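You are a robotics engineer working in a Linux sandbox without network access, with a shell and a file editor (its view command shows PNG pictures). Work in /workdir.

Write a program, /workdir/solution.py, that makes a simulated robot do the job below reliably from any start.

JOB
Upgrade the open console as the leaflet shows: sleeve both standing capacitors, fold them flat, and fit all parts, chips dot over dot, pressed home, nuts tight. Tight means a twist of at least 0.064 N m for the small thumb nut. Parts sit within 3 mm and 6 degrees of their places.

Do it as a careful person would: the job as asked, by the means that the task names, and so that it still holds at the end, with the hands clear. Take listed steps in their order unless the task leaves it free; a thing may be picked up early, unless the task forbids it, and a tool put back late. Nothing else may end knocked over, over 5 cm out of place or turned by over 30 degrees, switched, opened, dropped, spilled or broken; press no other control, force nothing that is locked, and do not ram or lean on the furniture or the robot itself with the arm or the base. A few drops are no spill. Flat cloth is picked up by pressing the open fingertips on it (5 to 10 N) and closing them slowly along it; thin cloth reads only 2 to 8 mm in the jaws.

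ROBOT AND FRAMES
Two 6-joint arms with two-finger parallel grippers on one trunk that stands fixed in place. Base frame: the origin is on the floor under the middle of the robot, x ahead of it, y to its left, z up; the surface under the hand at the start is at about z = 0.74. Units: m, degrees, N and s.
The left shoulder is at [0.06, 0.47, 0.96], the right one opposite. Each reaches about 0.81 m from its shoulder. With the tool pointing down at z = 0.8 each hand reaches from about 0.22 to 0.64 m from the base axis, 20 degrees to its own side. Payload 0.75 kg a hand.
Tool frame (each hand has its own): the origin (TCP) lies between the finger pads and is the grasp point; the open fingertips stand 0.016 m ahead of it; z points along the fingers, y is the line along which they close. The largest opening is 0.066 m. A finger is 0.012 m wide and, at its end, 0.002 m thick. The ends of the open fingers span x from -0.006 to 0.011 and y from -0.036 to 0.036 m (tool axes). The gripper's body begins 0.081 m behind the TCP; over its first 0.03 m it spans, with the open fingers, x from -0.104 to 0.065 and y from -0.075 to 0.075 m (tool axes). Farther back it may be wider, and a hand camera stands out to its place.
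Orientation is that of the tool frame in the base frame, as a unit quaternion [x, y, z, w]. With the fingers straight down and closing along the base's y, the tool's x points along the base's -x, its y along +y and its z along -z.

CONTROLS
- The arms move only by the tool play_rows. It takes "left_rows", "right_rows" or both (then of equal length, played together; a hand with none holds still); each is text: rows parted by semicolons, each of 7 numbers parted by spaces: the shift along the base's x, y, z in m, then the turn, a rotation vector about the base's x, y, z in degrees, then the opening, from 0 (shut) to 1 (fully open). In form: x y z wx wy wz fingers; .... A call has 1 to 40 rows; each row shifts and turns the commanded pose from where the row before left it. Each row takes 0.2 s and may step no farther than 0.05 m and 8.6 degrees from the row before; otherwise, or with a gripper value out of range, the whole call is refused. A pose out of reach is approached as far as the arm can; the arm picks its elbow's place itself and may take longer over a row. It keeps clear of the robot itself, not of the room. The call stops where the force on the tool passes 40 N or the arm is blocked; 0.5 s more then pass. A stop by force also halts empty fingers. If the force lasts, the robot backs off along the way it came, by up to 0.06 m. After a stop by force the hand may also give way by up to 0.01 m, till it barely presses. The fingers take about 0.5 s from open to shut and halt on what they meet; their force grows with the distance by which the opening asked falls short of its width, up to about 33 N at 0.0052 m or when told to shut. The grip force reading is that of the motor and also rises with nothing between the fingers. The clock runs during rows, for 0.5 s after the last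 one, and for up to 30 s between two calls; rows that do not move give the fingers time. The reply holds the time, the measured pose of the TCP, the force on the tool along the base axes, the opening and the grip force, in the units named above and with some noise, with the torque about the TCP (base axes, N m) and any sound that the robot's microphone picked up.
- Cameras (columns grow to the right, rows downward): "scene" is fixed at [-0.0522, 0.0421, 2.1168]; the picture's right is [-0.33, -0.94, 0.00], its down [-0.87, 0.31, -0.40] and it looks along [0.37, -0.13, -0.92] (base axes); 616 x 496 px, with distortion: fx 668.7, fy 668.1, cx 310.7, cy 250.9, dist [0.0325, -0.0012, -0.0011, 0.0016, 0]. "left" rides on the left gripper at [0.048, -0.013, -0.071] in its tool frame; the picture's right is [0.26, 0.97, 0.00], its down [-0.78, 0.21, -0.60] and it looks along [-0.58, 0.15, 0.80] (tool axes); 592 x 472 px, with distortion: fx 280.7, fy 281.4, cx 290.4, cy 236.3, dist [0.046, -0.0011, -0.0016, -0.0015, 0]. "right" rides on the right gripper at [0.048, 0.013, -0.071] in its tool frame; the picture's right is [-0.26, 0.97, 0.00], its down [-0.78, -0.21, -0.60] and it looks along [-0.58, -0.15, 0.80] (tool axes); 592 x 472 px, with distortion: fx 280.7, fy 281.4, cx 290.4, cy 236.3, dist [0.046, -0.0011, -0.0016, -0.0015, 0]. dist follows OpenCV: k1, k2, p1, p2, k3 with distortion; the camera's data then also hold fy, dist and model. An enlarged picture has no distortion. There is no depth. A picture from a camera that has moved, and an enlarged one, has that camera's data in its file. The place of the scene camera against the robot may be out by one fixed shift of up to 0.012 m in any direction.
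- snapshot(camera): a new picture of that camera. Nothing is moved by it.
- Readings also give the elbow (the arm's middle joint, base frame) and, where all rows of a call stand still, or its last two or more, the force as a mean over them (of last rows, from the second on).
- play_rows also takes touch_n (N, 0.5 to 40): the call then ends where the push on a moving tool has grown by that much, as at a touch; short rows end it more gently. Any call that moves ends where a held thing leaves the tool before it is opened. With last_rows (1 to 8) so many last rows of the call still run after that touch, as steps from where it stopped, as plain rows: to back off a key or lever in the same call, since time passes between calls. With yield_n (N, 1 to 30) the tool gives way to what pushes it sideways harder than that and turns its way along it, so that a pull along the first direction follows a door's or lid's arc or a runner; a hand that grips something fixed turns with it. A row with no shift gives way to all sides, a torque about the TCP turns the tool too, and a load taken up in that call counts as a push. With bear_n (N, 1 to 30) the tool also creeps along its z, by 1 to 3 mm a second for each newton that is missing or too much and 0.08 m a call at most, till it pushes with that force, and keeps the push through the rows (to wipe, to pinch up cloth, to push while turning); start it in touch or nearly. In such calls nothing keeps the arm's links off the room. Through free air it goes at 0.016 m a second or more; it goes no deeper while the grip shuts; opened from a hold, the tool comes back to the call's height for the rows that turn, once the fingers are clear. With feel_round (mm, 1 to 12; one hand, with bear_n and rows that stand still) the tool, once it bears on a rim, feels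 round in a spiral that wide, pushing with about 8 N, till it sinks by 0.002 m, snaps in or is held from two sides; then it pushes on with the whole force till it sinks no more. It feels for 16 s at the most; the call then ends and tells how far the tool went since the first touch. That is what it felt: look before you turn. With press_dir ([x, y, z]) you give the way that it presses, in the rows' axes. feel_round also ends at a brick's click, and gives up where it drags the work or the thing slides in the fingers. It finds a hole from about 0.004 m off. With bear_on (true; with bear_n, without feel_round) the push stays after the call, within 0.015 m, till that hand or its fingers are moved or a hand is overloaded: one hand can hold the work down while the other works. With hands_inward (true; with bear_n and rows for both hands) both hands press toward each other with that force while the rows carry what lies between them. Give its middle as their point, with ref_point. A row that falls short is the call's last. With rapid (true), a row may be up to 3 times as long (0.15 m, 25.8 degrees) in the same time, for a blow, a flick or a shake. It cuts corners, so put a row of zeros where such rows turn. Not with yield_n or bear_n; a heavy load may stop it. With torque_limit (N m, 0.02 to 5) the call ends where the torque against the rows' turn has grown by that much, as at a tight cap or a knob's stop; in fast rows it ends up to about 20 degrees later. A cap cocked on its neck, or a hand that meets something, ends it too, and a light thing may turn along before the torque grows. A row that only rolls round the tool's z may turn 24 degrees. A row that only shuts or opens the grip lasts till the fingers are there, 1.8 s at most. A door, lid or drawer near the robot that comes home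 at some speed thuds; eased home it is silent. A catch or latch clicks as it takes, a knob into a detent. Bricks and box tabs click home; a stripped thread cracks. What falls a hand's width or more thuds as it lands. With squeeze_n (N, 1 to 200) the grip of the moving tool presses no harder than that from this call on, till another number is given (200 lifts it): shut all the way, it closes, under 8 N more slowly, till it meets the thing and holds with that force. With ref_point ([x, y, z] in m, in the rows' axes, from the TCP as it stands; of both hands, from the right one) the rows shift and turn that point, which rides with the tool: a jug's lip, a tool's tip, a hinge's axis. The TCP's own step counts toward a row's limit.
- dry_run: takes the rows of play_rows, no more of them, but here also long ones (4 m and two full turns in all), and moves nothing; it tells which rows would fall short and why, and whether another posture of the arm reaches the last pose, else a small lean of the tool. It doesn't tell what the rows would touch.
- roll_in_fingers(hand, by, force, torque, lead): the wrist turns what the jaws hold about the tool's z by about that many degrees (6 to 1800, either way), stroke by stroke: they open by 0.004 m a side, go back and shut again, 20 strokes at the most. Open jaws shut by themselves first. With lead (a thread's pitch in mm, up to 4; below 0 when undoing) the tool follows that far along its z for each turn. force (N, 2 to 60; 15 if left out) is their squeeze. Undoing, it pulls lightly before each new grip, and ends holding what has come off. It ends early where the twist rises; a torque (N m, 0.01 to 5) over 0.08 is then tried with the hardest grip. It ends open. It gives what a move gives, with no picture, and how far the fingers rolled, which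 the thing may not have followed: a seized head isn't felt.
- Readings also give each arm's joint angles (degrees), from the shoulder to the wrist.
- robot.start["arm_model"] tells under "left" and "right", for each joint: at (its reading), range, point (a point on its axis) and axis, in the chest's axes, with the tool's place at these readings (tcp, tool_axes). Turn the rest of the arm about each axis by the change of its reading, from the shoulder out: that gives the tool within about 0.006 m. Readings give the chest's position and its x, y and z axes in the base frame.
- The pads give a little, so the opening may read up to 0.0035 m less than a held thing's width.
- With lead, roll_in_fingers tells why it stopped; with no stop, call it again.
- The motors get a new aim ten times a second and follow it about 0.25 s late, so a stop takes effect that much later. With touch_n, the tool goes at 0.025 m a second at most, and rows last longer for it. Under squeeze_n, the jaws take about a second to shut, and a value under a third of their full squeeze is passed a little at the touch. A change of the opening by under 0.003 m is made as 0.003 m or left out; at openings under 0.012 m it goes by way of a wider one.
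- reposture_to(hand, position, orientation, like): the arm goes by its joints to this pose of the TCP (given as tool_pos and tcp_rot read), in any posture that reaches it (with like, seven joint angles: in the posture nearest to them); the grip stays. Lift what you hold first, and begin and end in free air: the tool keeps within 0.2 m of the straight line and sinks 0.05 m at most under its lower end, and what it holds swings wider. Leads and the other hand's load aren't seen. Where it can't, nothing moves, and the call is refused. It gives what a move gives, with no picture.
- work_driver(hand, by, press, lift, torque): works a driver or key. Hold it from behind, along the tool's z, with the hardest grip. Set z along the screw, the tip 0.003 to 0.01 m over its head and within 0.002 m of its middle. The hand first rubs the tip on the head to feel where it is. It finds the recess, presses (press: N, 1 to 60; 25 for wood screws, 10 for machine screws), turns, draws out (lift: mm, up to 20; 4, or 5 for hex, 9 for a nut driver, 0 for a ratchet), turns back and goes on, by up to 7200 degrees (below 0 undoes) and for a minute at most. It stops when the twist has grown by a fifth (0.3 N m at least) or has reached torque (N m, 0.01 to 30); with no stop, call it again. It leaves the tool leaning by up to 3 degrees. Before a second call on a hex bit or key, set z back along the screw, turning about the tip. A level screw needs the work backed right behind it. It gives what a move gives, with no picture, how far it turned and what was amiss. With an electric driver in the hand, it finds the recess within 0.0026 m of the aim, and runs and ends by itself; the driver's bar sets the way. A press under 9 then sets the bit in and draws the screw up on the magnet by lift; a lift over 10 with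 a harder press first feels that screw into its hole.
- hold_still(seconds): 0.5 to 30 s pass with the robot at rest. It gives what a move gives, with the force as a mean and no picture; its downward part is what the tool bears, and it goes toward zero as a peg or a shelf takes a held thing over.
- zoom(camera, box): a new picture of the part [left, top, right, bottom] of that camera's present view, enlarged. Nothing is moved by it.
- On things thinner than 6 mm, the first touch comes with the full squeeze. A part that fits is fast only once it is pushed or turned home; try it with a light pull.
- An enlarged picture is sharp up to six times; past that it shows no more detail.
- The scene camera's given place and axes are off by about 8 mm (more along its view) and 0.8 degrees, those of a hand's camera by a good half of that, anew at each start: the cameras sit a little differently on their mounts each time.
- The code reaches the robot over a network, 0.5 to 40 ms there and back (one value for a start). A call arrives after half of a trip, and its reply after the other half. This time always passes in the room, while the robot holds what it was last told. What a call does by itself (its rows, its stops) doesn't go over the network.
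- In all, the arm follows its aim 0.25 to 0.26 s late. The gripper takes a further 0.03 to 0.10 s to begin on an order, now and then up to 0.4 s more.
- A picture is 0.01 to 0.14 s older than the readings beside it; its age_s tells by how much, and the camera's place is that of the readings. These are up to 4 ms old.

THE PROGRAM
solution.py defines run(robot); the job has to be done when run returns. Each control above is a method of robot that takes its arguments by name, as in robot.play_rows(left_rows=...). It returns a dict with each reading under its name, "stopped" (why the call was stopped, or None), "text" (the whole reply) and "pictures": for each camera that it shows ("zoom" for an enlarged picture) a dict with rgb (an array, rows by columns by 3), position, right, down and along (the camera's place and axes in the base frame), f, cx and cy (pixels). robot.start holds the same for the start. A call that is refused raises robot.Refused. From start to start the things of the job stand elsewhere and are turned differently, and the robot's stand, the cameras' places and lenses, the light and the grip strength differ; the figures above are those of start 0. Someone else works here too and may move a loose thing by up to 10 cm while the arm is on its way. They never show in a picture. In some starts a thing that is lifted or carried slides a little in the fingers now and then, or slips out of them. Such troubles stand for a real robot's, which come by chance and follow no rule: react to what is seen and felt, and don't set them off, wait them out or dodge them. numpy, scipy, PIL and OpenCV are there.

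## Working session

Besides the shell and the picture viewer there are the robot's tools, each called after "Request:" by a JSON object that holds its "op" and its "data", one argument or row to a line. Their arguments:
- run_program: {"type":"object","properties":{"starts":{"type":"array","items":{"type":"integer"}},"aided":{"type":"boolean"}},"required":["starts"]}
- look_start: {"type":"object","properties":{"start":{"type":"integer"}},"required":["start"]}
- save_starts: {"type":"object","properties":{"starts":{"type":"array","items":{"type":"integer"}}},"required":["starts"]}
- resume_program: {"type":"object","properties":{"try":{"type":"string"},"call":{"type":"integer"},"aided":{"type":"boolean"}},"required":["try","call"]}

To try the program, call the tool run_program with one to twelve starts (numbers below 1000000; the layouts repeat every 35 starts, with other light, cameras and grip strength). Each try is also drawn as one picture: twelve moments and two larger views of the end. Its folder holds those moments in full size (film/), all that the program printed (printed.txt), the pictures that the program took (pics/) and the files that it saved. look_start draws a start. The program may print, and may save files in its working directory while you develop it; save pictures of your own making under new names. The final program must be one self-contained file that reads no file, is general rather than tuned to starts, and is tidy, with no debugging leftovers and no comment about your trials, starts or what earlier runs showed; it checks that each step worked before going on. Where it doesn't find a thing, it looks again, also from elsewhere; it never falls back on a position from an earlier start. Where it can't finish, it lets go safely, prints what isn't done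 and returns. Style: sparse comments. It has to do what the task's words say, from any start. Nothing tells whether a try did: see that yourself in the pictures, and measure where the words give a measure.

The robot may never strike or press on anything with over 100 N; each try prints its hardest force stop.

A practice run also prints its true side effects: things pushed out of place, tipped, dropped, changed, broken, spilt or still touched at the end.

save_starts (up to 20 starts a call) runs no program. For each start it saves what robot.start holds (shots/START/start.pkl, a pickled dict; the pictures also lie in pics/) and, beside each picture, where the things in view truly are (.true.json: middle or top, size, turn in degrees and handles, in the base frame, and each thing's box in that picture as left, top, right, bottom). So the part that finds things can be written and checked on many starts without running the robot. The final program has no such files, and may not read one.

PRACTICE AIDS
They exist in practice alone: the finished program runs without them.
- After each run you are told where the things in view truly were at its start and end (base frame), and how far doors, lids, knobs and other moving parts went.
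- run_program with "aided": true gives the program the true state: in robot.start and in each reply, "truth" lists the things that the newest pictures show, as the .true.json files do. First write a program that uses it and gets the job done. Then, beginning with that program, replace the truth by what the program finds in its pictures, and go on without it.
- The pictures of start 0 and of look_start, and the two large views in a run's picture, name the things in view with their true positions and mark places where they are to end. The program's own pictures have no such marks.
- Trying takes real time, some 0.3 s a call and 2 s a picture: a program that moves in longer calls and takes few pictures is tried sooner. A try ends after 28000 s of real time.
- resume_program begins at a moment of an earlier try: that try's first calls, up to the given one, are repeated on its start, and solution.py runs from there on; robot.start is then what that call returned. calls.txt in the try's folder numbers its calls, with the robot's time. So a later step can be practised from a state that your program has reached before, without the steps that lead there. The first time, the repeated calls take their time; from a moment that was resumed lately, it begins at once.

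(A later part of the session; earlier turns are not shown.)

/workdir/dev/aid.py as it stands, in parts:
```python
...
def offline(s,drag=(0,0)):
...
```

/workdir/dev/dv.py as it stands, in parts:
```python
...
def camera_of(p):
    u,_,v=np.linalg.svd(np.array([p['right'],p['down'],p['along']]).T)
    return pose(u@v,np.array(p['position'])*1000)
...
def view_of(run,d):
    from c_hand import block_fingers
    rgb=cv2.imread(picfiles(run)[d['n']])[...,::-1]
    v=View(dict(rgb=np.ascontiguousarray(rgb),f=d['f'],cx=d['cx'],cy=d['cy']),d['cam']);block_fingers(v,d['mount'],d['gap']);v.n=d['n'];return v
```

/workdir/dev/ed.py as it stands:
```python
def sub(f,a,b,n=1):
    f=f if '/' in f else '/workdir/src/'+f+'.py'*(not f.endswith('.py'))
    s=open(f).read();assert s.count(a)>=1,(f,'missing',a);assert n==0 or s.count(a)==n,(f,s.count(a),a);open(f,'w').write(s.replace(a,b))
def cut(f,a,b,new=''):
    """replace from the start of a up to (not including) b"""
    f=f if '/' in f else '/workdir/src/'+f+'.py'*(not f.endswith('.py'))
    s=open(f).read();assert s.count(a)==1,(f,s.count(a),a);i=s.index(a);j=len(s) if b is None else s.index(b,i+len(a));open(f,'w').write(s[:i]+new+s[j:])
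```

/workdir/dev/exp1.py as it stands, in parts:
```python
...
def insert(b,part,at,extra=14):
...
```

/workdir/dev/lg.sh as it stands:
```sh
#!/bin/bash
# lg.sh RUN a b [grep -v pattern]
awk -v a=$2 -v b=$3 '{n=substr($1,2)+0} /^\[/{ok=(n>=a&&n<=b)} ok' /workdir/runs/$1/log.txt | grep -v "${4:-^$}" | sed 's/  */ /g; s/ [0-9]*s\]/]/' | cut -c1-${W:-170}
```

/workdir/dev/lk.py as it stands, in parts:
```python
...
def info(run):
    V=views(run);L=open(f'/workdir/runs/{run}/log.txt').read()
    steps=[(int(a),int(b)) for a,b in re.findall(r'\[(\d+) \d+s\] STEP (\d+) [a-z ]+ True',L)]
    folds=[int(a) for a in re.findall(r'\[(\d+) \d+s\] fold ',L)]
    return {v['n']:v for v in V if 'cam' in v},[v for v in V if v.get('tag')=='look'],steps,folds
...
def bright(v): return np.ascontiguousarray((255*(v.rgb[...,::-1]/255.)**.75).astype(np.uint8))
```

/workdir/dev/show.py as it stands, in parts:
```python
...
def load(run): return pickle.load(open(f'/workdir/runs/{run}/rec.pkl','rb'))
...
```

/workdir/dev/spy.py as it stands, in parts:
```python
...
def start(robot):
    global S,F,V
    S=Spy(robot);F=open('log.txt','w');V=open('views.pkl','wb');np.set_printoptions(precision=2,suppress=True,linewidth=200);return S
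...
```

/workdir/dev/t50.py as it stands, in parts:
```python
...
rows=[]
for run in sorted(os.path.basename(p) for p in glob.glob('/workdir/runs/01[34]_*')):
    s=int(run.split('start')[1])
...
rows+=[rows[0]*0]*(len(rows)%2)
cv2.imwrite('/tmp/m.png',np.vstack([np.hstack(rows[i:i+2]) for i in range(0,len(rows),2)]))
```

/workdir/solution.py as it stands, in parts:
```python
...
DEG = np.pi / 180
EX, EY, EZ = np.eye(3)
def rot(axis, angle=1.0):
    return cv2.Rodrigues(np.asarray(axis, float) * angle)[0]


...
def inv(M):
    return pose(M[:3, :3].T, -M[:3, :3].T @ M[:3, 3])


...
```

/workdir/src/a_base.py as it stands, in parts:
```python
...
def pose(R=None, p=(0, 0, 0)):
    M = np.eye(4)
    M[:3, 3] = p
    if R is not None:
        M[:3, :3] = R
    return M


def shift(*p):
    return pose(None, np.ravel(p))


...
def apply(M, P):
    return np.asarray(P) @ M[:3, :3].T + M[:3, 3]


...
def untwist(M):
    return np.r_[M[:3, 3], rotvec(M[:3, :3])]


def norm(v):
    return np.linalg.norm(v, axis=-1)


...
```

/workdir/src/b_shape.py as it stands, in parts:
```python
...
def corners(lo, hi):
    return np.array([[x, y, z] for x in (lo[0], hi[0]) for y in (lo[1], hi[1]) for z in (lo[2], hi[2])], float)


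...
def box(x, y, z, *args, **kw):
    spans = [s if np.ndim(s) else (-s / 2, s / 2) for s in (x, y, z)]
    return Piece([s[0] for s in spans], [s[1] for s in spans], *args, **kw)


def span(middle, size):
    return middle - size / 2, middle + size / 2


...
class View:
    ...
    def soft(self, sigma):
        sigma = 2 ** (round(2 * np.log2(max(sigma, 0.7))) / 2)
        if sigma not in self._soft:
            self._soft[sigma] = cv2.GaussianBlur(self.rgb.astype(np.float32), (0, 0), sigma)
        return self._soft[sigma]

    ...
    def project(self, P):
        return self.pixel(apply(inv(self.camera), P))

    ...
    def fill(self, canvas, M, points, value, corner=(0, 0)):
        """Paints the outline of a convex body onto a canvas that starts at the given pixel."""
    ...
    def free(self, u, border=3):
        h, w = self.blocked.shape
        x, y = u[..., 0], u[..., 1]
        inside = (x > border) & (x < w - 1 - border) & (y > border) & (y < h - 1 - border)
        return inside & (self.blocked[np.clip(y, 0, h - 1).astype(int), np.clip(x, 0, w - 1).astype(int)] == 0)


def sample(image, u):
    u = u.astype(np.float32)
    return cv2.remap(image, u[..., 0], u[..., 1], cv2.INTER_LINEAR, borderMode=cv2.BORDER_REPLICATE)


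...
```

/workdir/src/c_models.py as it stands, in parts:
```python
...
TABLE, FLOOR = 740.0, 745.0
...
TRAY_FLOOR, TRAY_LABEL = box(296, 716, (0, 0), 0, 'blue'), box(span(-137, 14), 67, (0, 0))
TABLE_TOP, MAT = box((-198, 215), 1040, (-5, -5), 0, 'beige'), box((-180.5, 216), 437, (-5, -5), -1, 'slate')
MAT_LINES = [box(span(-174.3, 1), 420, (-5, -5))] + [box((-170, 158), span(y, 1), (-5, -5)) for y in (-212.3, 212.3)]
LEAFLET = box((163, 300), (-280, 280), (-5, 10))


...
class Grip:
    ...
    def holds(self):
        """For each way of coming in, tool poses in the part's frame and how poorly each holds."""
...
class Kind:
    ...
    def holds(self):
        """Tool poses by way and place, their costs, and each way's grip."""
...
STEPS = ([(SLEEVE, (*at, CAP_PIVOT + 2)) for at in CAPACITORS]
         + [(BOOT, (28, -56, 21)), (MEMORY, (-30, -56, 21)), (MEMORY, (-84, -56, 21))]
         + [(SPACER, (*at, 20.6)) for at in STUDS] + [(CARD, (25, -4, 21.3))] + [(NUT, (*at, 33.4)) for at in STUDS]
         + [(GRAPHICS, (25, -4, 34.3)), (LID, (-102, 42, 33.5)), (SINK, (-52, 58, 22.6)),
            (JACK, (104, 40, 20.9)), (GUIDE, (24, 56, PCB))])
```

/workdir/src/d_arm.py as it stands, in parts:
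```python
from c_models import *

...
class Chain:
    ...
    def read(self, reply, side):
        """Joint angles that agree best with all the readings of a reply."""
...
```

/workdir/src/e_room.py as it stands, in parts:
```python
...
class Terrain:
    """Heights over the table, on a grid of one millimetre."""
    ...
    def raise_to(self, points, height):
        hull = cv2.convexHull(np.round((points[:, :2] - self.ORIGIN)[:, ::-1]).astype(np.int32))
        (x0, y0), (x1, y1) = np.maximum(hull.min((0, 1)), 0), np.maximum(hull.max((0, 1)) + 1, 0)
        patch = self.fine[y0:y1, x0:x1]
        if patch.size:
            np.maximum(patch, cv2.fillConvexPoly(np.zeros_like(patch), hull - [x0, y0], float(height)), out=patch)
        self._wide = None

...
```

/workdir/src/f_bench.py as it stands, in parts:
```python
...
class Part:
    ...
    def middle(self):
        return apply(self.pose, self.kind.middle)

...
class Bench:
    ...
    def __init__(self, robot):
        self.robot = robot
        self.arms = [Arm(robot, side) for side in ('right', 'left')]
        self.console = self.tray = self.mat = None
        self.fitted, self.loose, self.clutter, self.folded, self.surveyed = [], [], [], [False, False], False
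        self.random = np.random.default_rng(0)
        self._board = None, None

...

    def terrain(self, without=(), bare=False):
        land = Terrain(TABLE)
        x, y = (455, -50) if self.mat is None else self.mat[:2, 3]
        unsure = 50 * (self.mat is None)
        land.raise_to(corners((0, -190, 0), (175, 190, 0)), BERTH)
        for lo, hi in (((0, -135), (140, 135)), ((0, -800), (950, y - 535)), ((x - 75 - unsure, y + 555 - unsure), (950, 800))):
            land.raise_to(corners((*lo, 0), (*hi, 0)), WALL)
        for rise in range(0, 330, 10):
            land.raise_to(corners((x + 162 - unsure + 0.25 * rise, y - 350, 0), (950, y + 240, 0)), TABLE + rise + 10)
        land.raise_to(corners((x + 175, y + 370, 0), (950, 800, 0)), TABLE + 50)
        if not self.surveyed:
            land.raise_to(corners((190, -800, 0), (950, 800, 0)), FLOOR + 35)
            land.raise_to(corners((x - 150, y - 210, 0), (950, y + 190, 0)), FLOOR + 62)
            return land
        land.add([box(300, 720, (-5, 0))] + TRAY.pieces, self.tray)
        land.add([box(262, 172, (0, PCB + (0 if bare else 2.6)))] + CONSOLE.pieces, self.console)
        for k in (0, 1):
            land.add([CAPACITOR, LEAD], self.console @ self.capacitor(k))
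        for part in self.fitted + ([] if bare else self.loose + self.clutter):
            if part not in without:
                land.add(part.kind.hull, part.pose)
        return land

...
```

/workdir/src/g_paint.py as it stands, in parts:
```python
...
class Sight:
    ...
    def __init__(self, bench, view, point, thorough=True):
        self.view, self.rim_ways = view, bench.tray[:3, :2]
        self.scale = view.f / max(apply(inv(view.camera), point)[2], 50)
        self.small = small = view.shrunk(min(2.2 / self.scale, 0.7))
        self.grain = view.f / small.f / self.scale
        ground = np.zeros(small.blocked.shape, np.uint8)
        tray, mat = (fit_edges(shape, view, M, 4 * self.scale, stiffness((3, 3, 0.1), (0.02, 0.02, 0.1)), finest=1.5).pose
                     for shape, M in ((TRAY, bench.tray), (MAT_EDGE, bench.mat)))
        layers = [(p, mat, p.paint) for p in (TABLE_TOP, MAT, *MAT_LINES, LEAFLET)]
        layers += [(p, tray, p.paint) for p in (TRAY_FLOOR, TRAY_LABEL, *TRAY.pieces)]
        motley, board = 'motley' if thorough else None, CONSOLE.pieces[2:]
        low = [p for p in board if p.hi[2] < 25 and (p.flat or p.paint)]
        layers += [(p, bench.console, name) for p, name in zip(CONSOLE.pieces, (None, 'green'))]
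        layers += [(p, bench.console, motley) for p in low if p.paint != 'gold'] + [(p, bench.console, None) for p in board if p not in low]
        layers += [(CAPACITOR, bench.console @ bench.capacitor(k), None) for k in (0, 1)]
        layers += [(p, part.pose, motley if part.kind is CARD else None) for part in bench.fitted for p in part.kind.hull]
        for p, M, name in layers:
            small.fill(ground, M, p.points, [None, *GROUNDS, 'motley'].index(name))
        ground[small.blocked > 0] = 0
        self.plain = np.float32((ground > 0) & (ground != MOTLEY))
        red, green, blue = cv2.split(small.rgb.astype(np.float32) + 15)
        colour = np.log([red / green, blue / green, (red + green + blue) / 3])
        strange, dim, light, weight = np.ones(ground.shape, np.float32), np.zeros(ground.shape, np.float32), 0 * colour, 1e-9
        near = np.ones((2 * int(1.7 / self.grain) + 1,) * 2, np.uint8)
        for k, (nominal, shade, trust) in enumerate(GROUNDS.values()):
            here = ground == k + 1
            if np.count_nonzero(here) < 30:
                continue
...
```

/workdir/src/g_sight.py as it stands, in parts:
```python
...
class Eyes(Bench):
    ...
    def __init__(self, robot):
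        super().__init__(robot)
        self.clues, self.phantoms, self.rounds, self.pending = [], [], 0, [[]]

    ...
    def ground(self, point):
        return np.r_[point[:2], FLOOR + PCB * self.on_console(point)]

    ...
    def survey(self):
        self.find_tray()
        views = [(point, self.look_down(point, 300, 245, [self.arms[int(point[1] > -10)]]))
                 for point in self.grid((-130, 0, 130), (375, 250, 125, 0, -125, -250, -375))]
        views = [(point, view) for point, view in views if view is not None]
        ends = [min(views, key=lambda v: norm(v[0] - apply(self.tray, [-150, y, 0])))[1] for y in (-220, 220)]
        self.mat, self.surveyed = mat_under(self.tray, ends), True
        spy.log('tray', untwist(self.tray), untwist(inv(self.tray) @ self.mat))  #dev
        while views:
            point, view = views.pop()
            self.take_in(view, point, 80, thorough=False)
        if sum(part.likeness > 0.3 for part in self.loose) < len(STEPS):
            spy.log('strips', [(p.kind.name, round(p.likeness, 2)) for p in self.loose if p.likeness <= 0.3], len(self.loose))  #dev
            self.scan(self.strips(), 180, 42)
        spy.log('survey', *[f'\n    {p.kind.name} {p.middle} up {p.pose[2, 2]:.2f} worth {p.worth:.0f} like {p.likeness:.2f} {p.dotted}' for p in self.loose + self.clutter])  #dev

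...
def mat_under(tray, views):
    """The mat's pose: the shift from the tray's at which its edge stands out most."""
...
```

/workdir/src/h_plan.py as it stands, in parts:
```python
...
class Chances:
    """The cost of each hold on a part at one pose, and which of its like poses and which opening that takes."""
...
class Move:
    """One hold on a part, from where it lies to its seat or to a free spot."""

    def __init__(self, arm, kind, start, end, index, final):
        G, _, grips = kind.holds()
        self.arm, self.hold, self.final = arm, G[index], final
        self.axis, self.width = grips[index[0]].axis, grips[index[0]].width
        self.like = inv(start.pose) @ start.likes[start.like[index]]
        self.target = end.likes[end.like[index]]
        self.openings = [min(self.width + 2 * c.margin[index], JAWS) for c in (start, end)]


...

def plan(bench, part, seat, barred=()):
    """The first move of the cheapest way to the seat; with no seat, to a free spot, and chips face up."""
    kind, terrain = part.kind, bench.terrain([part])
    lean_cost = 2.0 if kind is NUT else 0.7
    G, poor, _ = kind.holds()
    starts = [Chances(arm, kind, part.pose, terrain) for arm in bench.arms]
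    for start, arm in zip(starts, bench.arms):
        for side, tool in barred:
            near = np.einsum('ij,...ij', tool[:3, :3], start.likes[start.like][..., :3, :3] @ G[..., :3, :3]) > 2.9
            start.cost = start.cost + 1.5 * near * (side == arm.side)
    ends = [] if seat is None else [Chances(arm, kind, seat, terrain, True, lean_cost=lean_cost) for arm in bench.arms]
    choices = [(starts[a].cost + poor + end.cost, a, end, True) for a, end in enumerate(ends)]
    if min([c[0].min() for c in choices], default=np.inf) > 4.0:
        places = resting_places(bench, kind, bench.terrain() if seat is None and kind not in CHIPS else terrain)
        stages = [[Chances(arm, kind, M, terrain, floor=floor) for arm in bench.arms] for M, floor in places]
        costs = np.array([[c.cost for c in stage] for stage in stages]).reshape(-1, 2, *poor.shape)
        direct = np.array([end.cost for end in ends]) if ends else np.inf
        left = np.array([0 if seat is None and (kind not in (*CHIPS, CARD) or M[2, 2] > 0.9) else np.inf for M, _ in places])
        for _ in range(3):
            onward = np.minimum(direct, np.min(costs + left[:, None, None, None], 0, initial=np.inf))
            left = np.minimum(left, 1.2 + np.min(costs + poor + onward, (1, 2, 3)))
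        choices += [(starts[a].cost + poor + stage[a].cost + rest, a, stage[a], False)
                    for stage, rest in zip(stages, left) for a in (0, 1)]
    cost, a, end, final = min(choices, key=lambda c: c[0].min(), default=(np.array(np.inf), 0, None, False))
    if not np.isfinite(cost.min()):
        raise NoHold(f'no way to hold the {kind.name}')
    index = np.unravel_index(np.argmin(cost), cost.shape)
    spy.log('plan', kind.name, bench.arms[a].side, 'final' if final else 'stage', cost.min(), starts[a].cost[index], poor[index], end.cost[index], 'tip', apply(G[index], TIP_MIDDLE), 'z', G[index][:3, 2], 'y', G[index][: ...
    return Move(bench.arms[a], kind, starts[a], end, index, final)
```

View /tmp/m2.png

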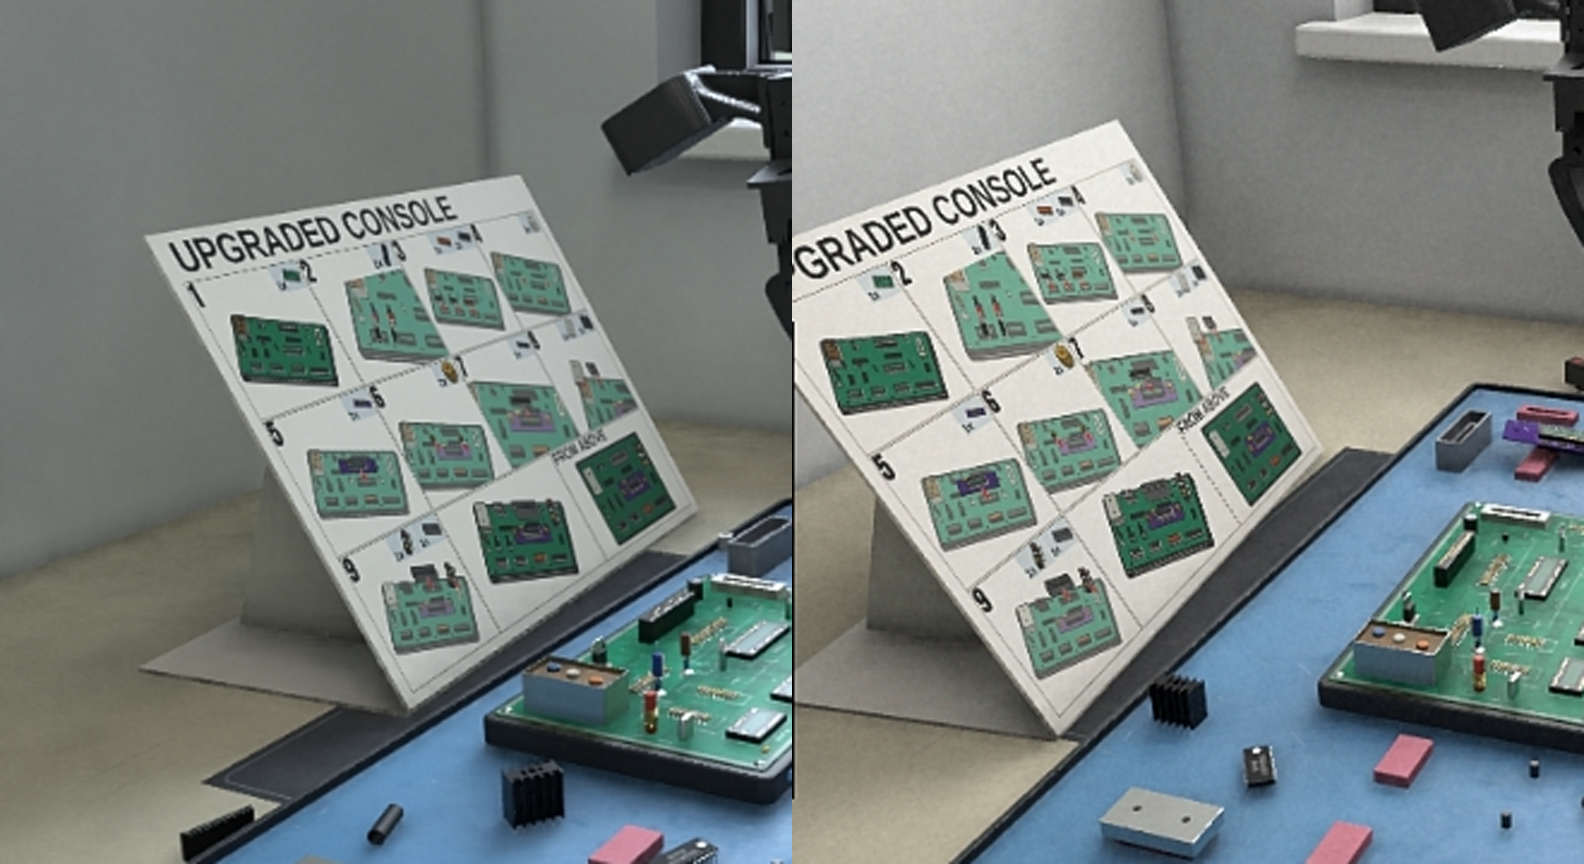

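```bash
cd /workdir; cat > dev/t51.py <<'E'
import sys; sys.path[:0]=['/workdir/dev','/workdir/src']
from lk import *
from scipy.optimize import least_squares
c=json.load(open('/workdir/shots/7/pics/000_scene.json'));C=camera_of(c)
K=np.array([[c['f'],0,c['cx']],[0,c['fy'],c['cy']],[0,0,1]])
u=np.array([(145,236),(521,175),(698,508),(407,708)],float);u=(u+.5)/2.4-.5+[0,40]
n=cv2.undistortPoints(u[:,None],K,np.array(c['dist']))[:,0]
def res(p):
    x,y,h,lean,H,z=p
    P=apply(pose(rot(EZ,h),(x,y,z))@pose(rot(EY,lean)),[[0,210,H],[0,-210,H],[0,-210,0],[0,210,0]])
    c=apply(inv(C),P);return ((c[:,:2]/c[:,2:]-n)*658).ravel()
r=least_squares(res,[640,-150,0,.5,297,742]);print(r.x,r.x[2:4]/DEG,r.fun)
E
python3 dev/t51.py
```

```text
[ 655.17 -168.4     0.07    0.53  302.2   735.38] [ 4.05 30.11] [ 0.1   0.42 -0.13 -0.6   0.13  0.14 -0.1  -0.09]
```

```bash
cd /workdir; cat > dev/t52.py <<'E'
import sys; sys.path[:0]=['/workdir/dev','/workdir/src']
from lk import *
import glob,os,time
LEAN=pose(rot(EY,30*DEG))
def foot(mat,views):
    places=np.array([pose(rot(EZ,t*DEG),(x,0,-4)) for x in np.arange(160,245,2.) for t in np.arange(-14,14.1,.7)])
    line=np.c_[np.zeros(84),np.linspace(-210,210,84),np.zeros(84),np.ones(84)]
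    P=(line@np.swapaxes(places,1,2))[...,:3];score=0;seen=0
    for view in views:
        u=[view.project(apply(mat,P+d)) for d in([-4,0,0],[2,0,3])]
        a,b=(sample(view.soft(1.5),v).sum(2)+30 for v in u);ok=view.free(u[0])&view.free(u[1])&(P[...,0]<214)
        score+=np.clip(np.log(b/a),0,.6)*ok;seen+=ok
    score=(score/np.maximum(seen,1)).sum(1)
    return mat@places[np.argmax(score)],score.max()
rows=[]
for run in sorted(os.path.basename(p) for p in glob.glob('/workdir/runs/01[34]_*')):
    cams,looks,_,_=info(run)
    if not looks: continue
    mat=looks[0]['mat'];V=[view_of(run,cams[l['seen']]) for l in looks[:21] if l['point'][0]>mat[0,3]+50]
    t=time.time();L,sc=foot(mat,V);print(run,untwist(inv(mat)@L)[[0,5]]/[1,DEG],sc,time.time()-t)
    zs,ys=np.arange(110,-15,-1.),np.arange(400,-400,-1.)
    G=np.stack(np.meshgrid([0],ys,zs,indexing='ij'),-1)[0].transpose(1,0,2);W=apply(L@LEAN,G)
    best=np.full(G.shape[:2],1e9);im=np.zeros(G.shape,np.uint8)
    for v in V:
        u=v.project(W);ok=v.free(u);d=norm((W-v.camera[:3,3])[...,:2])
        use=ok&(d<best);best[use]=d[use];im[use]=sample(bright(v),u)[use]
    for y in range(-300,301,50): cv2.line(im,(400-y,110),(400-y,124),(0,0,255),1+(y%100==0))
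    cv2.putText(im,f'{run}',(20,14),0,.45,(0,0,255),1);rows.append(im)
rows+=[rows[0]*0]*(len(rows)%2)
cv2.imwrite('/tmp/m.png',np.vstack([np.hstack(rows[i:i+2]) for i in range(0,len(rows),2)]))
E
python3 dev/t52.py
```

```text
013_start1 [190.   -8.4] 35.088098869193345 0.8806552886962891
013_start13 [200.    5.6] 33.429736754100304 0.8256809711456299
013_start14 [200.    2.8] 46.23124602437019 0.7945818901062012
013_start15 [212.    8.4] 27.000001072883606 0.8635470867156982
013_start3 [196.   -5.6] 44.625527838710696 0.8046724796295166
013_start5 [204.    2.8] 49.20000195503235 0.697411060333252
013_start6 [200.    3.5] 46.36749343574047 0.6809403896331787
013_start7 [178.    4.9] 38.467737942934036 0.774174690246582
013_start8 [188.    2.8] 49.10021132230759 0.7206687927246094
014_start10 [192.  -0.] 41.42984062852338 0.8241829872131348
014_start11 [166.   -0.7] 41.122658538632095 0.7262232303619385
014_start12 [192.   -8.4] 35.817338122675814 0.721116304397583
014_start16 [206.    5.6] 34.78792142868042 0.867422342300415
014_start17 [206.    4.2] 32.83968594670296 0.889460563659668
014_start18 [194.   -4.9] 44.78516870737076 0.9075028896331787
014_start19 [206.   -2.8] 40.85934305936098 0.9107787609100342
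014_start4 [210.   -9.1] 28.200001120567322 0.7872920036315918
014_start7 [178.    4.9] 38.476523612451274 0.9378738403320312
014_start9 [208.   -4.9] 32.603687942028046 0.8490664958953857
```

View /tmp/m.png

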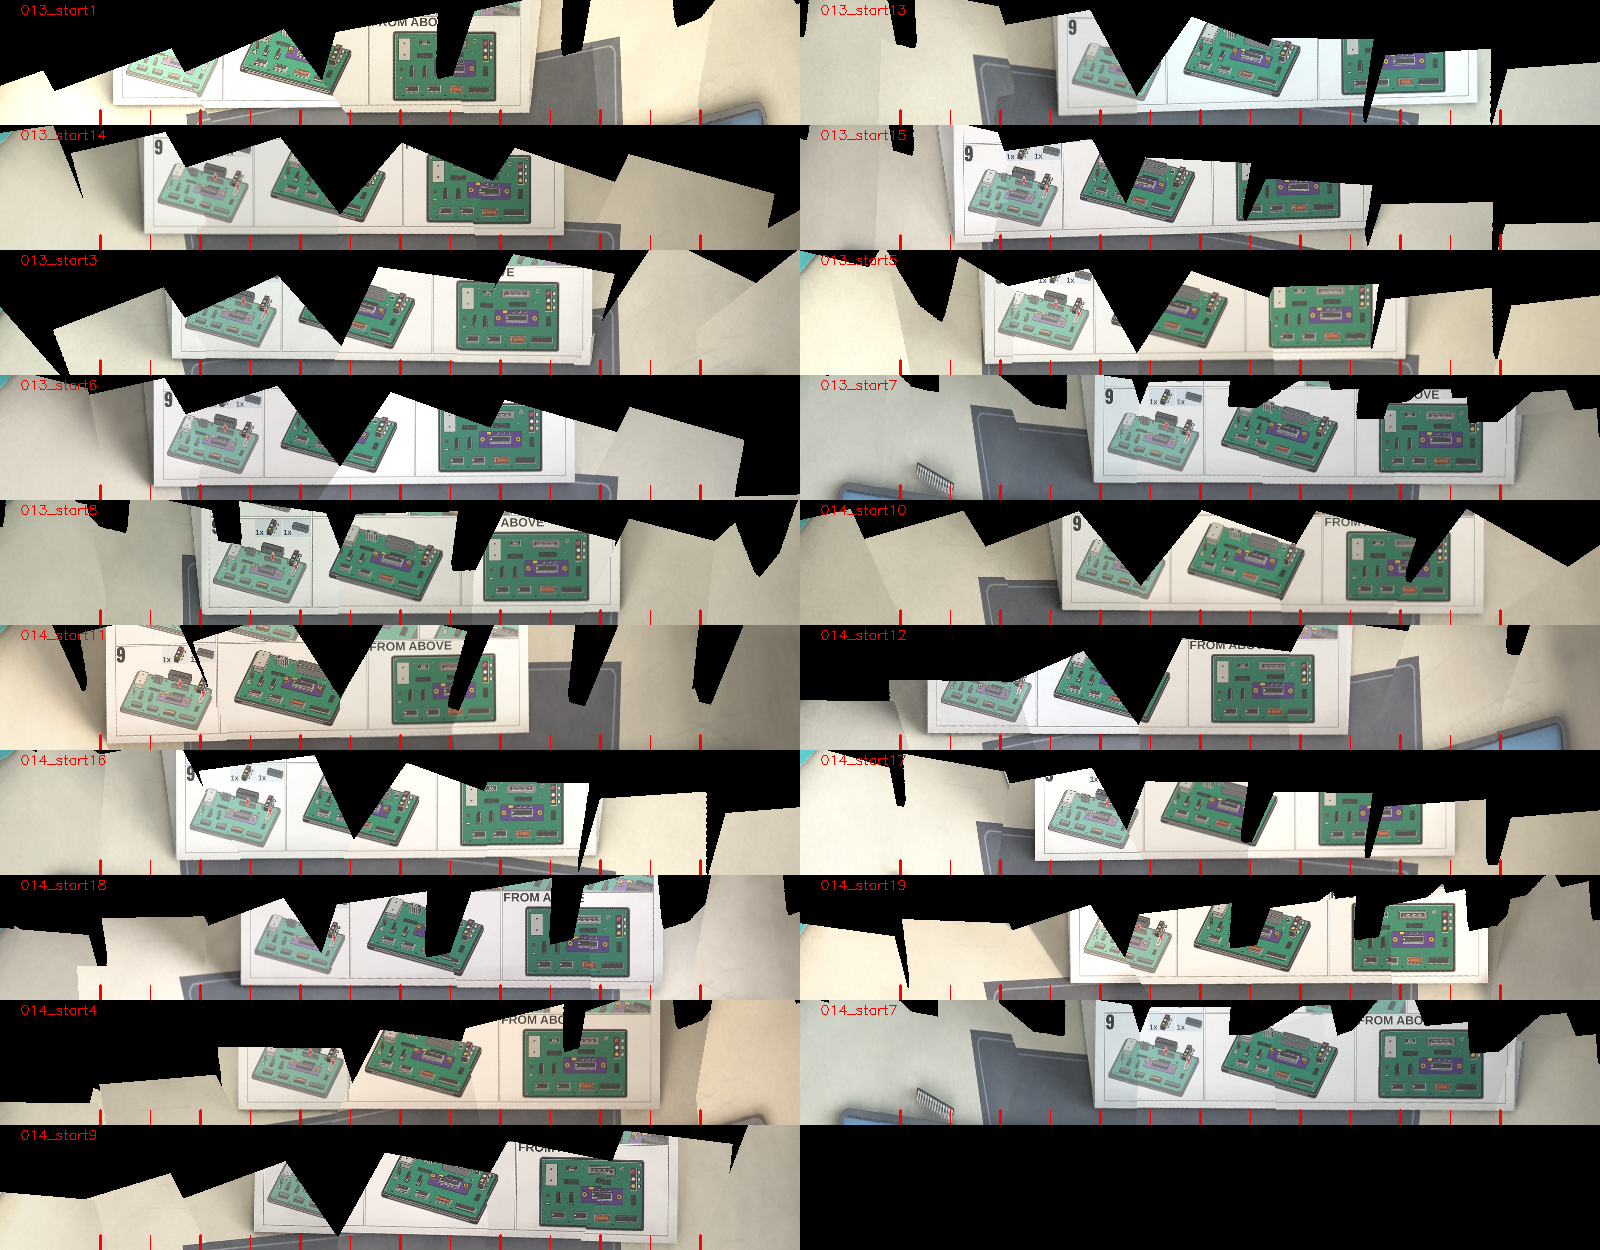

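```bash
cd /workdir; cat > dev/e60.py <<'E'
import sys; sys.path.insert(0,'/workdir/dev')
from ed import *
sub('c_models',"""TABLE_TOP, MAT = box((-198, 215), 1040, (-5, -5), 0, 'beige')""","""TABLE_TOP, MAT = box((-198, 250), 1040, (-5, -5), 0, 'beige')""")
sub('c_models',"""MAT_LINES = [box(span(-174.3, 1), 420, (-5, -5))] + [box((-170, 158), span(y, 1), (-5, -5)) for y in (-212.3, 212.3)]
LEAFLET = box((163, 300), (-280, 280), (-5, 10))
""","""MAT_LINES = ([box(span(x, 1), 420, (-5, -5)) for x in (-174.3, 209.8)]
             + [box((-170, 208), span(y, 1), (-5, -5)) for y in (-212.3, 212.3)])

# The leaflet's frame lies at the middle of its foot; its three lowest drawings span these stretches of y.
LEAFLET_LEAN, LEAFLET_WIDTH, LEAFLET_DRAWINGS = 30 * DEG, 420, ((106, 196), (-31, 79), (-178, -75))
""")
sub('f_bench',"""        self.console = self.tray = self.mat = None
""","""        self.console = self.tray = self.mat = self.leaflet = None
""")
sub('f_bench',"""    def terrain(self, without=(), bare=False):
        land = Terrain(TABLE)
        x, y = (455, -50) if self.mat is None else self.mat[:2, 3]
        unsure = 50 * (self.mat is None)
""","""    def behind_leaflet(self, rise, margin):
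        \"\"\"The corners of the space that the leaflet takes up above a height; till it is seen, wherever it may stand.\"\"\"
        foot, half = self.leaflet, LEAFLET_WIDTH / 2
        if foot is None:
            foot, half = shift(*((567, -50) if self.mat is None else self.mat[:2, 3] + [165, 0]), TABLE), 325
        return apply(foot, corners((rise * np.tan(LEAFLET_LEAN) - margin, -half - margin, 0), (400, half + margin, rise)))

    def terrain(self, without=(), bare=False):
        land = Terrain(TABLE)
        x, y = (455, -50) if self.mat is None else self.mat[:2, 3]
        unsure = 50 * (self.mat is None)
""")
sub('f_bench',"""        for rise in range(0, 330, 10):
            land.raise_to(corners((x + 162 - unsure + 0.25 * rise, y - 350, 0), (950, y + 240, 0)), TABLE + rise + 10)
""","""        for rise in range(0, 280, 10):
            land.raise_to(self.behind_leaflet(rise, 6), TABLE + rise + 10)
""")
sub('g_paint',"""        layers = [(p, mat, p.paint) for p in (TABLE_TOP, MAT, *MAT_LINES, LEAFLET)]
""","""        layers = [(p, mat, p.paint) for p in (TABLE_TOP, MAT, *MAT_LINES)]
""")
sub('g_paint',"""        ground[small.blocked > 0] = 0
""","""        small.fill(ground, np.eye(4), np.r_[bench.behind_leaflet(0, 5), bench.behind_leaflet(260, 5)], 0)
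        ground[small.blocked > 0] = 0
""")
sub('g_sight',"""        self.mat, self.surveyed = mat_under(self.tray, ends), True
        spy.log('tray', untwist(self.tray), untwist(inv(self.tray) @ self.mat))  #dev
""","""        self.mat, self.surveyed = mat_under(self.tray, ends), True
        self.leaflet = leaflet_on(self.mat, [view for point, view in views if point[0] > self.mat[0, 3] + 65])
        spy.log('tray', untwist(self.tray), untwist(inv(self.tray) @ self.mat), None if self.leaflet is None else untwist(inv(self.mat) @ self.leaflet))  #dev
""")
s=open('/workdir/src/g_sight.py').read()
s+='''

def colours_at(views, points):
    """The logarithms of the colours at points, as a mean over the views that show them; NaN where none does."""
    total, count = 0, 0
    for view in views:
        u = view.project(points)
        free = view.free(u)[..., None]
        total, count = total + free * np.log(sample(view.soft(1.5), u) + 10), count + free
    return total / np.where(count > 0, count, np.nan)


def leaflet_on(mat, views):
    """The leaflet's pose, from its foot against the dark mat and from its green drawings; None if it isn't clear."""
    feet = np.array([pose(rot(EZ, turn * DEG), (x, 0, -4)) for x in range(156, 245, 2) for turn in np.arange(-14, 14.1, 0.7)])
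    line = np.array([apply(foot, np.linspace(-210, 210, 84)[:, None] * EY) for foot in feet])
    before, behind = (colours_at(views, apply(mat, line + step)).mean(2) for step in ([-4, 0, 0], [2, 0, 3]))
    steps = np.nansum(np.clip(behind - before, 0, 0.6) * (line[..., 0] < 214), 1)
    foot, ys = mat @ feet[np.argmax(steps)], np.arange(-400, 401, 2.0)
    face = apply(foot @ pose(rot(EY, LEAFLET_LEAN)), np.stack(np.meshgrid([0], ys, range(24, 52, 3)), -1)[:, 0])
    red, green, blue = np.moveaxis(colours_at(views, face), 2, 0)
    greenness = np.nansum(np.clip((green - np.maximum(red, blue)) / 0.1, 0, 1) - 0.3, 1) / face.shape[1]
    middles = np.arange(-150, 151, 2.0)
    match = sum((np.abs(ys - middles[:, None] - (a + b) / 2) < (b - a) / 2) @ greenness for a, b in LEAFLET_DRAWINGS)
    spy.log('leaflet', steps.max(), match.max())  #dev
    return foot @ shift(0, middles[np.argmax(match)], -1) if steps.max() > 12 and match.max() > 15 else None
'''
open('/workdir/src/g_sight.py','w').write(s)

sub('h_plan',"""    def __init__(self, arm, kind, start, end, index, final):
        G, _, grips = kind.holds()
        self.arm, self.hold, self.final = arm, G[index], final
        self.axis, self.width = grips[index[0]].axis, grips[index[0]].width
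        self.like = inv(start.pose) @ start.likes[start.like[index]]
""","""    def __init__(self, arm, part, start, end, index, final):
        G, _, grips = part.kind.holds()
        self.arm, self.final = arm, final
        self.axis, self.width = grips[index[0]].axis, grips[index[0]].width
        self.like = inv(start.pose) @ start.likes[start.like[index]]
        self.hold = inv(part.pose @ self.like) @ start.pose @ self.like @ G[index]
""")
sub('h_plan',"""def plan(bench, part, seat, barred=()):
    \"\"\"The first move of the cheapest way to the seat; with no seat, to a free spot, and chips face up.\"\"\"
""","""def plan(bench, part, seat, barred=(), tip=0):
    \"\"\"The first move of the cheapest way to the seat; with no seat, to a free spot, and chips face up.

    Where the hand has no room square to the part, the closing fingers may tip it towards the robot by tip degrees.
    \"\"\"
""")
sub('h_plan',"""    starts = [Chances(arm, kind, part.pose, terrain) for arm in bench.arms]
""","""    tipped = shift(part.middle) @ pose(rot(EY, -tip * DEG)) @ shift(-part.middle) @ part.pose
    starts = [Chances(arm, kind, tipped, terrain) for arm in bench.arms]
    if tip < 20 and not any(np.isfinite(start.cost + poor).any() for start in starts):
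        return plan(bench, part, seat, barred, tip + 10)
""")
sub('h_plan',"""    return Move(bench.arms[a], kind, starts[a], end, index, final)""","""    return Move(bench.arms[a], part, starts[a], end, index, final)""")
sub('h_plan',"""'final' if final else 'stage', cost.min(),""","""'final' if final else 'stage', f'tipped {tip}' * (tip > 0), cost.min(),""")
E
python3 dev/e60.py; cat > dev/t53.py <<'E'
import sys; sys.path[:0]=['/workdir/dev','/workdir/src']
from lk import *
import glob,os,time
out={}
for run in sorted(os.path.basename(p) for p in glob.glob('/workdir/runs/01[34]_*')):
    cams,looks,_,_=info(run)
    if not looks: continue
    mat=looks[0]['mat'];V=[view_of(run,cams[l['seen']]) for l in looks[:21] if l['point'][0]>mat[0,3]+65]
    t=time.time();L=leaflet_on(mat,V);print('   ',run,None if L is None else untwist(inv(mat)@L)[[0,1,5]]/[1,1,DEG],round(time.time()-t,1))
    out[int(run.split('start')[1])]=mat,L
pickle.dump(out,open('/workdir/tmp/leaflets.pkl','wb'))
E
python3 dev/t53.py 2>&1 | paste - -
```

```text
leaflet 35.09138561884562 38.711312122344964	    013_start1 [201.69  79.14  -8.4 ] 0.9
leaflet 33.43105065027873 35.039247264862055	    013_start13 [206.44 -65.69   5.6 ] 0.8
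leaflet 46.19565588633219 39.49575535774231	    013_start14 [197.66  47.94   2.8 ] 0.9
leaflet 27.000000000000007 35.609505367279056	    013_start15 [206.45  37.59   8.4 ] 1.0
leaflet 44.53143422868516 41.60637805938721	    013_start3 [197.95  19.9   -5.6 ] 0.8
leaflet 49.2 42.92515542984009	    013_start5 [203.71   5.99   2.8 ] 1.1
leaflet 46.385957177480066 31.346124649047848	    013_start6 [197.8   35.93   3.5 ] 1.0
leaflet 38.50733950932821 37.06502952575684	    013_start7 [ 190.15 -103.5     5.6 ] 1.1
leaflet 49.199999999999996 57.86459984779357	    013_start8 [188.49  -9.99   2.8 ] 0.9
leaflet 41.424339040120444 42.72139357566833	    014_start10 [191.12 -71.99  -0.7 ] 1.0
leaflet 41.1635779062907 43.81477020263672	    014_start11 [167.    81.99  -0.7 ] 0.9
leaflet 35.805077139536536 28.637612724304198	    014_start12 [201.35  63.31  -8.4 ] 0.9
leaflet 34.80000000000001 40.60489522933959	    014_start16 [204.63  13.93   5.6 ] 0.8
leaflet 33.0002459526062 34.728173713684086	    014_start17 [209.22 -43.88   4.2 ] 0.8
leaflet 44.81547463734944 32.70375896453857	    014_start18 [189.56 -51.81  -4.9 ] 0.9
leaflet 40.85915705362956 32.924402503967286	    014_start19 [202.19 -77.91  -2.8 ] 0.9
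leaflet 28.200000000000003 41.67815580368042	    014_start4 [202.41 -47.4   -9.1 ] 0.7
leaflet 38.47765235900878 32.22653818130493	    014_start7 [ 186.88 -103.62    4.9 ] 0.7
leaflet 33.0 36.504624414443974	    014_start9 [202.36 -65.76  -4.9 ] 0.7
```

```bash
cd /workdir; nproc; free -g | head -2; cat > dev/t54.py <<'E'
import sys; sys.path[:0]=['/workdir/dev','/workdir/src']
from aid import *
import time,spy
LF=pickle.load(open('/workdir/tmp/leaflets.pkl','rb'))
np.set_printoptions(precision=2,suppress=True,linewidth=170)
for s in map(int,sys.argv[1:]):
    b=offline(s);b.bumps=[]
    if s in LF: b.mat,b.leaflet=LF[s]
    for p in b.loose:
        if p.middle[0]<b.mat[0,3]+60: continue
        seat=b.console@shift([at for k,at in STEPS if k is p.kind][0])
        print(s,p.middle.round(),end=' ',flush=True)
        try: plan(b,p,seat)
        except NoHold as e: print('NOHOLD',e)
E
python3 dev/t54.py 10 16 18 12 7 | cut -c1-170
```

```text
2
               total        used        free      shared  buff/cache   available
Mem:               3           0           3           0           0           3
10 [643. 187. 749.] plan sleeve left stage  5.223783531076782 0.45935076998916835 1.2865766698639551 0.17084509773962117 tip [-2.01 -1.18 13.  ] z [-0.38  0.92  0.  ] y [
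10 [ 605. -260.  758.] plan cartridge guide right final  1.398217598098268 0.5785271091397884 0.023304201650736392 0.7963862873077433 tip [ 3.89  0.   18.07] z [-0.61  0.
10 [570. 245. 757.] plan modulator lid left final  1.3898310025265266 0.5575659747700086 0.04077116583262332 0.7914938619238946 tip [ 0.   -0.92  3.5 ] z [ 0.   -0.5  -0.
10 [ 633. -353.  759.] plan jack block right final  0.8967390845508683 0.548479364658729 0.02288523490911211 0.32537448498302707 tip [ 0.14  0.   17.09] z [-0.13  0.   -0
16 [584. 135. 757.] plan heat sink left final  0.7514762850976764 0.2516429667180271 0.2228852349091121 0.2769480834705372 tip [ 1.35  0.   15.76] z [-0.38  0.   -0.92] y
16 [ 569. -274.  758.] plan cartridge guide right final  0.3573806002611469 0.17519192819009102 0.02288523490911211 0.15930343716194373 tip [ 0.9   0.   16.34] z [-0.26  
16 [534. 231. 757.] plan modulator lid left final  0.25764252880244964 0.11588115646116227 0.0354697671283001 0.10629160521298725 tip [0.   0.33 2.56] z [ 0.    0.13 -0.9
18 [621. 196. 744.] plan sleeve left final  2.4369046965490733 0.9032320992807346 0.31640124350608656 1.2172713537622522 tip [-0.1   0.   18.93] z [0.79 0.   0.61] y [-0.
18 [544. 159. 757.] plan heat sink left final  0.9786440536211218 0.25313611863290414 0.2228852349091121 0.5026227000791056 tip [ 1.35  0.   15.76] z [-0.38  0.   -0.92] 
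18 [ 555. -260.  758.] plan cartridge guide right final  0.23118679005320247 0.08563213548977833 0.02288523490911211 0.12266941965431205 tip [ 0.41  0.   16.09] z [-0.13 
18 [520. 245. 757.] plan modulator lid left stage  1.9849740808833913 0.16344599738473567 0.06526265737905423 0.23402186483499426 tip [0.   0.11 4.69] z [ 0.    0.26 -0.9
12 [543. 153. 757.] plan heat sink left final  1.4148147758278398 0.4086436030691046 0.027807893236672848 0.9783632795220624 tip [ 0.   -2.22 16.34] z [ 0.    0.5  -0.87]
12 [ 555. -260.  758.] plan cartridge guide right final  0.5058710122455643 0.14806439942927102 0.02288523490911211 0.33492137790718113 tip [ 0.9   0.   16.34] z [-0.26  
12 [597. 194. 752.] plan memory chip left final  1.465166822686728 0.44599277908524776 0.3906605837643622 0.6285134598371179 tip [ 0.   -0.18  6.61] z [ 0.    0.5  -0.87]
12 [ 525. -327.  751.] plan thumb nut right final  0.5852286790718828 0.15730792559634954 0.1721399767968159 0.2557807766787174 tip [-3.    0.    5.12] z [ 0.13  0.   -0.
12 [520. 245. 757.] plan modulator lid left final  0.6622348515120332 0.16926816729672267 0.03671792965818561 0.45624875455712494 tip [ 0.   -0.63  2.76] z [ 0.   -0.26 -
7 [548. 176. 749.] plan sleeve left final  2.1438061928236936 1.10507966252033 0.23399828950993518 0.8047282407934284 tip [-0.87  0.   12.13] z [0.71 0.   0.71] y [0. 1. 
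7 [ 595. -280.  751.] plan spacer right final  0.7935324851201111 0.3477829344190496 0.20820602349480494 0.23754352720625654 tip [0.1  0.   6.09] z [-0.26  0.   -0.97] y 
7 [ 555. -260.  758.] plan cartridge guide right final  0.5180006667100898 0.1600981233229933 0.02288523490911211 0.3350173084779844 tip [ 0.9   0.   16.34] z [-0.26  0. 
7 [614. 216. 748.] plan boot chip left stage  5.964538292186454 0.7365871823270637 0.5974294260110393 0.2599773822304572 tip [ 0.   -3.83  6.8 ] z [ 0.    0.99 -0.13] y [
7 [520. 245. 757.] plan modulator lid left final  0.6699089505225142 0.16926816729672267 0.03671792965818561 0.46392285356760593 tip [ 0.   -0.63  2.76] z [ 0.   -0.26 -0
```

```bash
cd /workdir; W=220 dev/lg.sh 014_start18 960 1150 'feel\|descend\|twist' | head -70; echo; W=220 dev/lg.sh 014_start18 1305 1335 | head -40
```

```text
[960] at grasp 5.34 [-0.59 0.62 -0.41]
[961] gripped 13.3 13.0 13.2
[965] held 0.48 65.9 [ 0.28 0.06 -0.59 0.29 -0.81 -0.17] 13.3
[966] console 0.77 508.35 [-0.4 0.19 -0.23 0.02 0.18 0.12]
[969] held 0.45 65.25 [ 0.29 0.09 -0.56 0.16 -0.75 -0.18] 13.3
[970] console 0.78 500.57 [ 0.3 0.03 0.28 0.07 0.06 -0.01]
[972] stayed behind thumb nut 0.0
[979] console 0.66 414.25 [ 0.04 1.02 0.27 0. -0.48 -0.22]
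[986] TROUBLE stopped in row 1 (right hand): the held thing left the tool; the commanded pose is now the measured one
[993] console 0.78 1382.37 [ 0. -0. -0.25 0.18 -0.23 0. ]
[996] console 0.66 399.05 [ 0.03 -0.18 0.7 -0.04 -0.58 -0.02]
[1000] stroke 0.0 [-0.07 0.98 5.12] 0.0 drift [-1.09 -0.77 0.5 ]
[1004] console 0.69 437.01 [ 0.09 0.07 -0.09 -0.1 -0.45 0. ]
[1004] in place thumb nut 0.21 [-0.4 -2.31 0.28] 0.46 False
[1007] console 0.74 594.36 [ 0.19 -0.17 -0.41 0. -0.02 -0.09]
[1007] in place thumb nut 0.13 [ 0.99 -4.14 0.03] 0.43 False
[1010] console 0.76 582.32 [-0.16 -0.19 0.08 -0. -0.06 -0.01]
[1010] in place thumb nut 0.09 [-5.16 -1.96 -0. ] 0.19 False
[1013] study thumb nut [477.67 -40.54 765. ]
[1013] look round thumb nut [477.67 -40.54 784.81]
[1028] plan thumb nut right final 0.65 0.16 0.17 0.31 tip [3. 0. 5.12] z [-0.13 0. -0.99] y [-0. -1. -0.]
[1032] confirm thumb nut 0.58 [ 0.39 0.25 0.39 -0.16 -0.78 -5.95] own 283.56 1.34 [('thumb nut', 40), ('thumb nut', 125)] False
[1035] refit thumb nut 0.45 [ 0.23 0.04 0.59 -0.36 -0.59 -0.02]
[1038] at grasp 5.57 [-1.07 -0.97 -0.12]
[1039] gripped 13.3 13.0 15.5
[1043] held 0.49 66.25 [ 0.24 0.13 -0.23 0.19 -0.68 -0.16] 13.3
[1044] console 0.78 519.18 [-0.45 -0.15 0.3 0.01 0.12 0.04]
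[1047] held 0.52 63.6 [ 0.17 0.17 -0.11 0. -0.65 -0.13] 13.3
[1048] console 0.78 501.83 [ 0.15 0.01 -0.1 -0.02 0.13 0.03]
[1055] left thumb nut 3.81
[1058] stayed behind thumb nut 0.0
[1066] console 0.67 402.76 [ 0.1 0.95 0.33 -0.07 -0.49 -0.31]
[1070] stroke 0.0 [-0.38 -0.1 3.75] 13.3 drift [-1.79 -1.42 0.36]
[1075] console 0.69 287.85 [-0.24 0.82 -0.28 0.16 -0.24 -0.29]
[1077] stroke 300.0 [-1.12 1.42 1.97] 13.7 drift [-2.58 -1.88 -0.01]
[1082] console 0.73 245.36 [ 1.7 -1.88 0.26 0.13 -0.26 0.17]
[1085] stroke 600.0 [-0.78 0.68 4.78] 14.1 drift [-0.7 -0.17 0.14]
[1090] console 0.66 277.57 [-0.6 0.61 0.29 0.01 -0.34 -0.23]
[1092] stroke 900.0 [-1.07 1.7 2.09] 13.7 drift [-1.32 -1.04 0.31]
[1097] console 0.69 284.46 [-1.18 0.99 -0.28 0.14 -0.2 -0.38]
[1099] stroke 1200.0 [-0.95 1.24 3.69] 14.1 drift [-2.25 -2.44 -0.05]
[1104] console 0.68 260.73 [ 0.57 -0.49 0.07 0.19 -0.32 -0.04]
[1106] stroke 1500.0 [-0.57 1.22 3.43] 13.7 drift [-1.69 -2.02 -0.11]
[1135] STEP 8 thumb nut True
[1138] study thumb nut [ 377.22 -485.11 745. ] jack block [ 396.34 -463.05 752.91] up 1.00 worth 2562 like 1.41 False;
[1138] search thumb nut 1 32

[1305] console 0.27 454.6 [-13.64 -8.49 -1.83 -2.21 -1.52 -2.93]
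[1305] in place thumb nut 0.21 [ 2.04 0.55 -0.07] 0.41 False
[1308] console 0.26 564.32 [-15.71 -7.33 1.19 -1.28 1.49 -4.13]
[1308] in place thumb nut 0.25 [ 3.5 -3.54 0.09] 0.17 False
[1311] study thumb nut [465.86 50.79 765. ] thumb nut [480.66 33.87 784.87] up 1.00 worth 153 like 0.78 True;
[1311] plan thumb nut left final 0.81 0.32 0.16 0.33 tip [3.99 0. 6.64] z [ 0.26 0. -0.97] y [-0. -1. -0.]
[1314] confirm thumb nut 0.56 [-0.44 -0.8 0.32 -0.41 0.42 -0.15] own 88.73 0.47 [('thumb nut', 50), ('thumb nut', 47), ('thumb nut', 69), ('thumb nut', 33)] False
[1317] refit thumb nut 0.36 [-0.14 0.14 -0.11 0.29 -0.48 0.03]
[1318] descend 10.46 [-0.98 0.43 -0.71]
[1319] descend 3 [-2.09 1.47 -1.02]
[1320] descend 0 [-1.65 1.05 -1.71]
[1320] at grasp 5.34 [-1.65 1.05 -1.71]
[1321] gripped 13.7 13.0 12.5
[1323] TROUBLE stopped in row 5 (left hand): the force on the tool passed its limit at 40 N (the readings are from after the stop); the commanded pose is now the measured one
[1325] TROUBLE stopped in row 5 (left hand): the held thing left the tool; the commanded pose is now the measured one
[1329] console 0.68 1357.51 [ 0. 0. 0.07 0.09 -0.02 -0. ]
[1332] study thumb nut [465.87 42.32 765. ] thumb nut [460.48 45.5 785.65] up 1.00 worth 182 like 1.00 True;
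[1332] found in its seat thumb nut
[1335] console 0.71 277.22 [ 0.03 0.96 0.3 0.29 0.32 -0.08]
```

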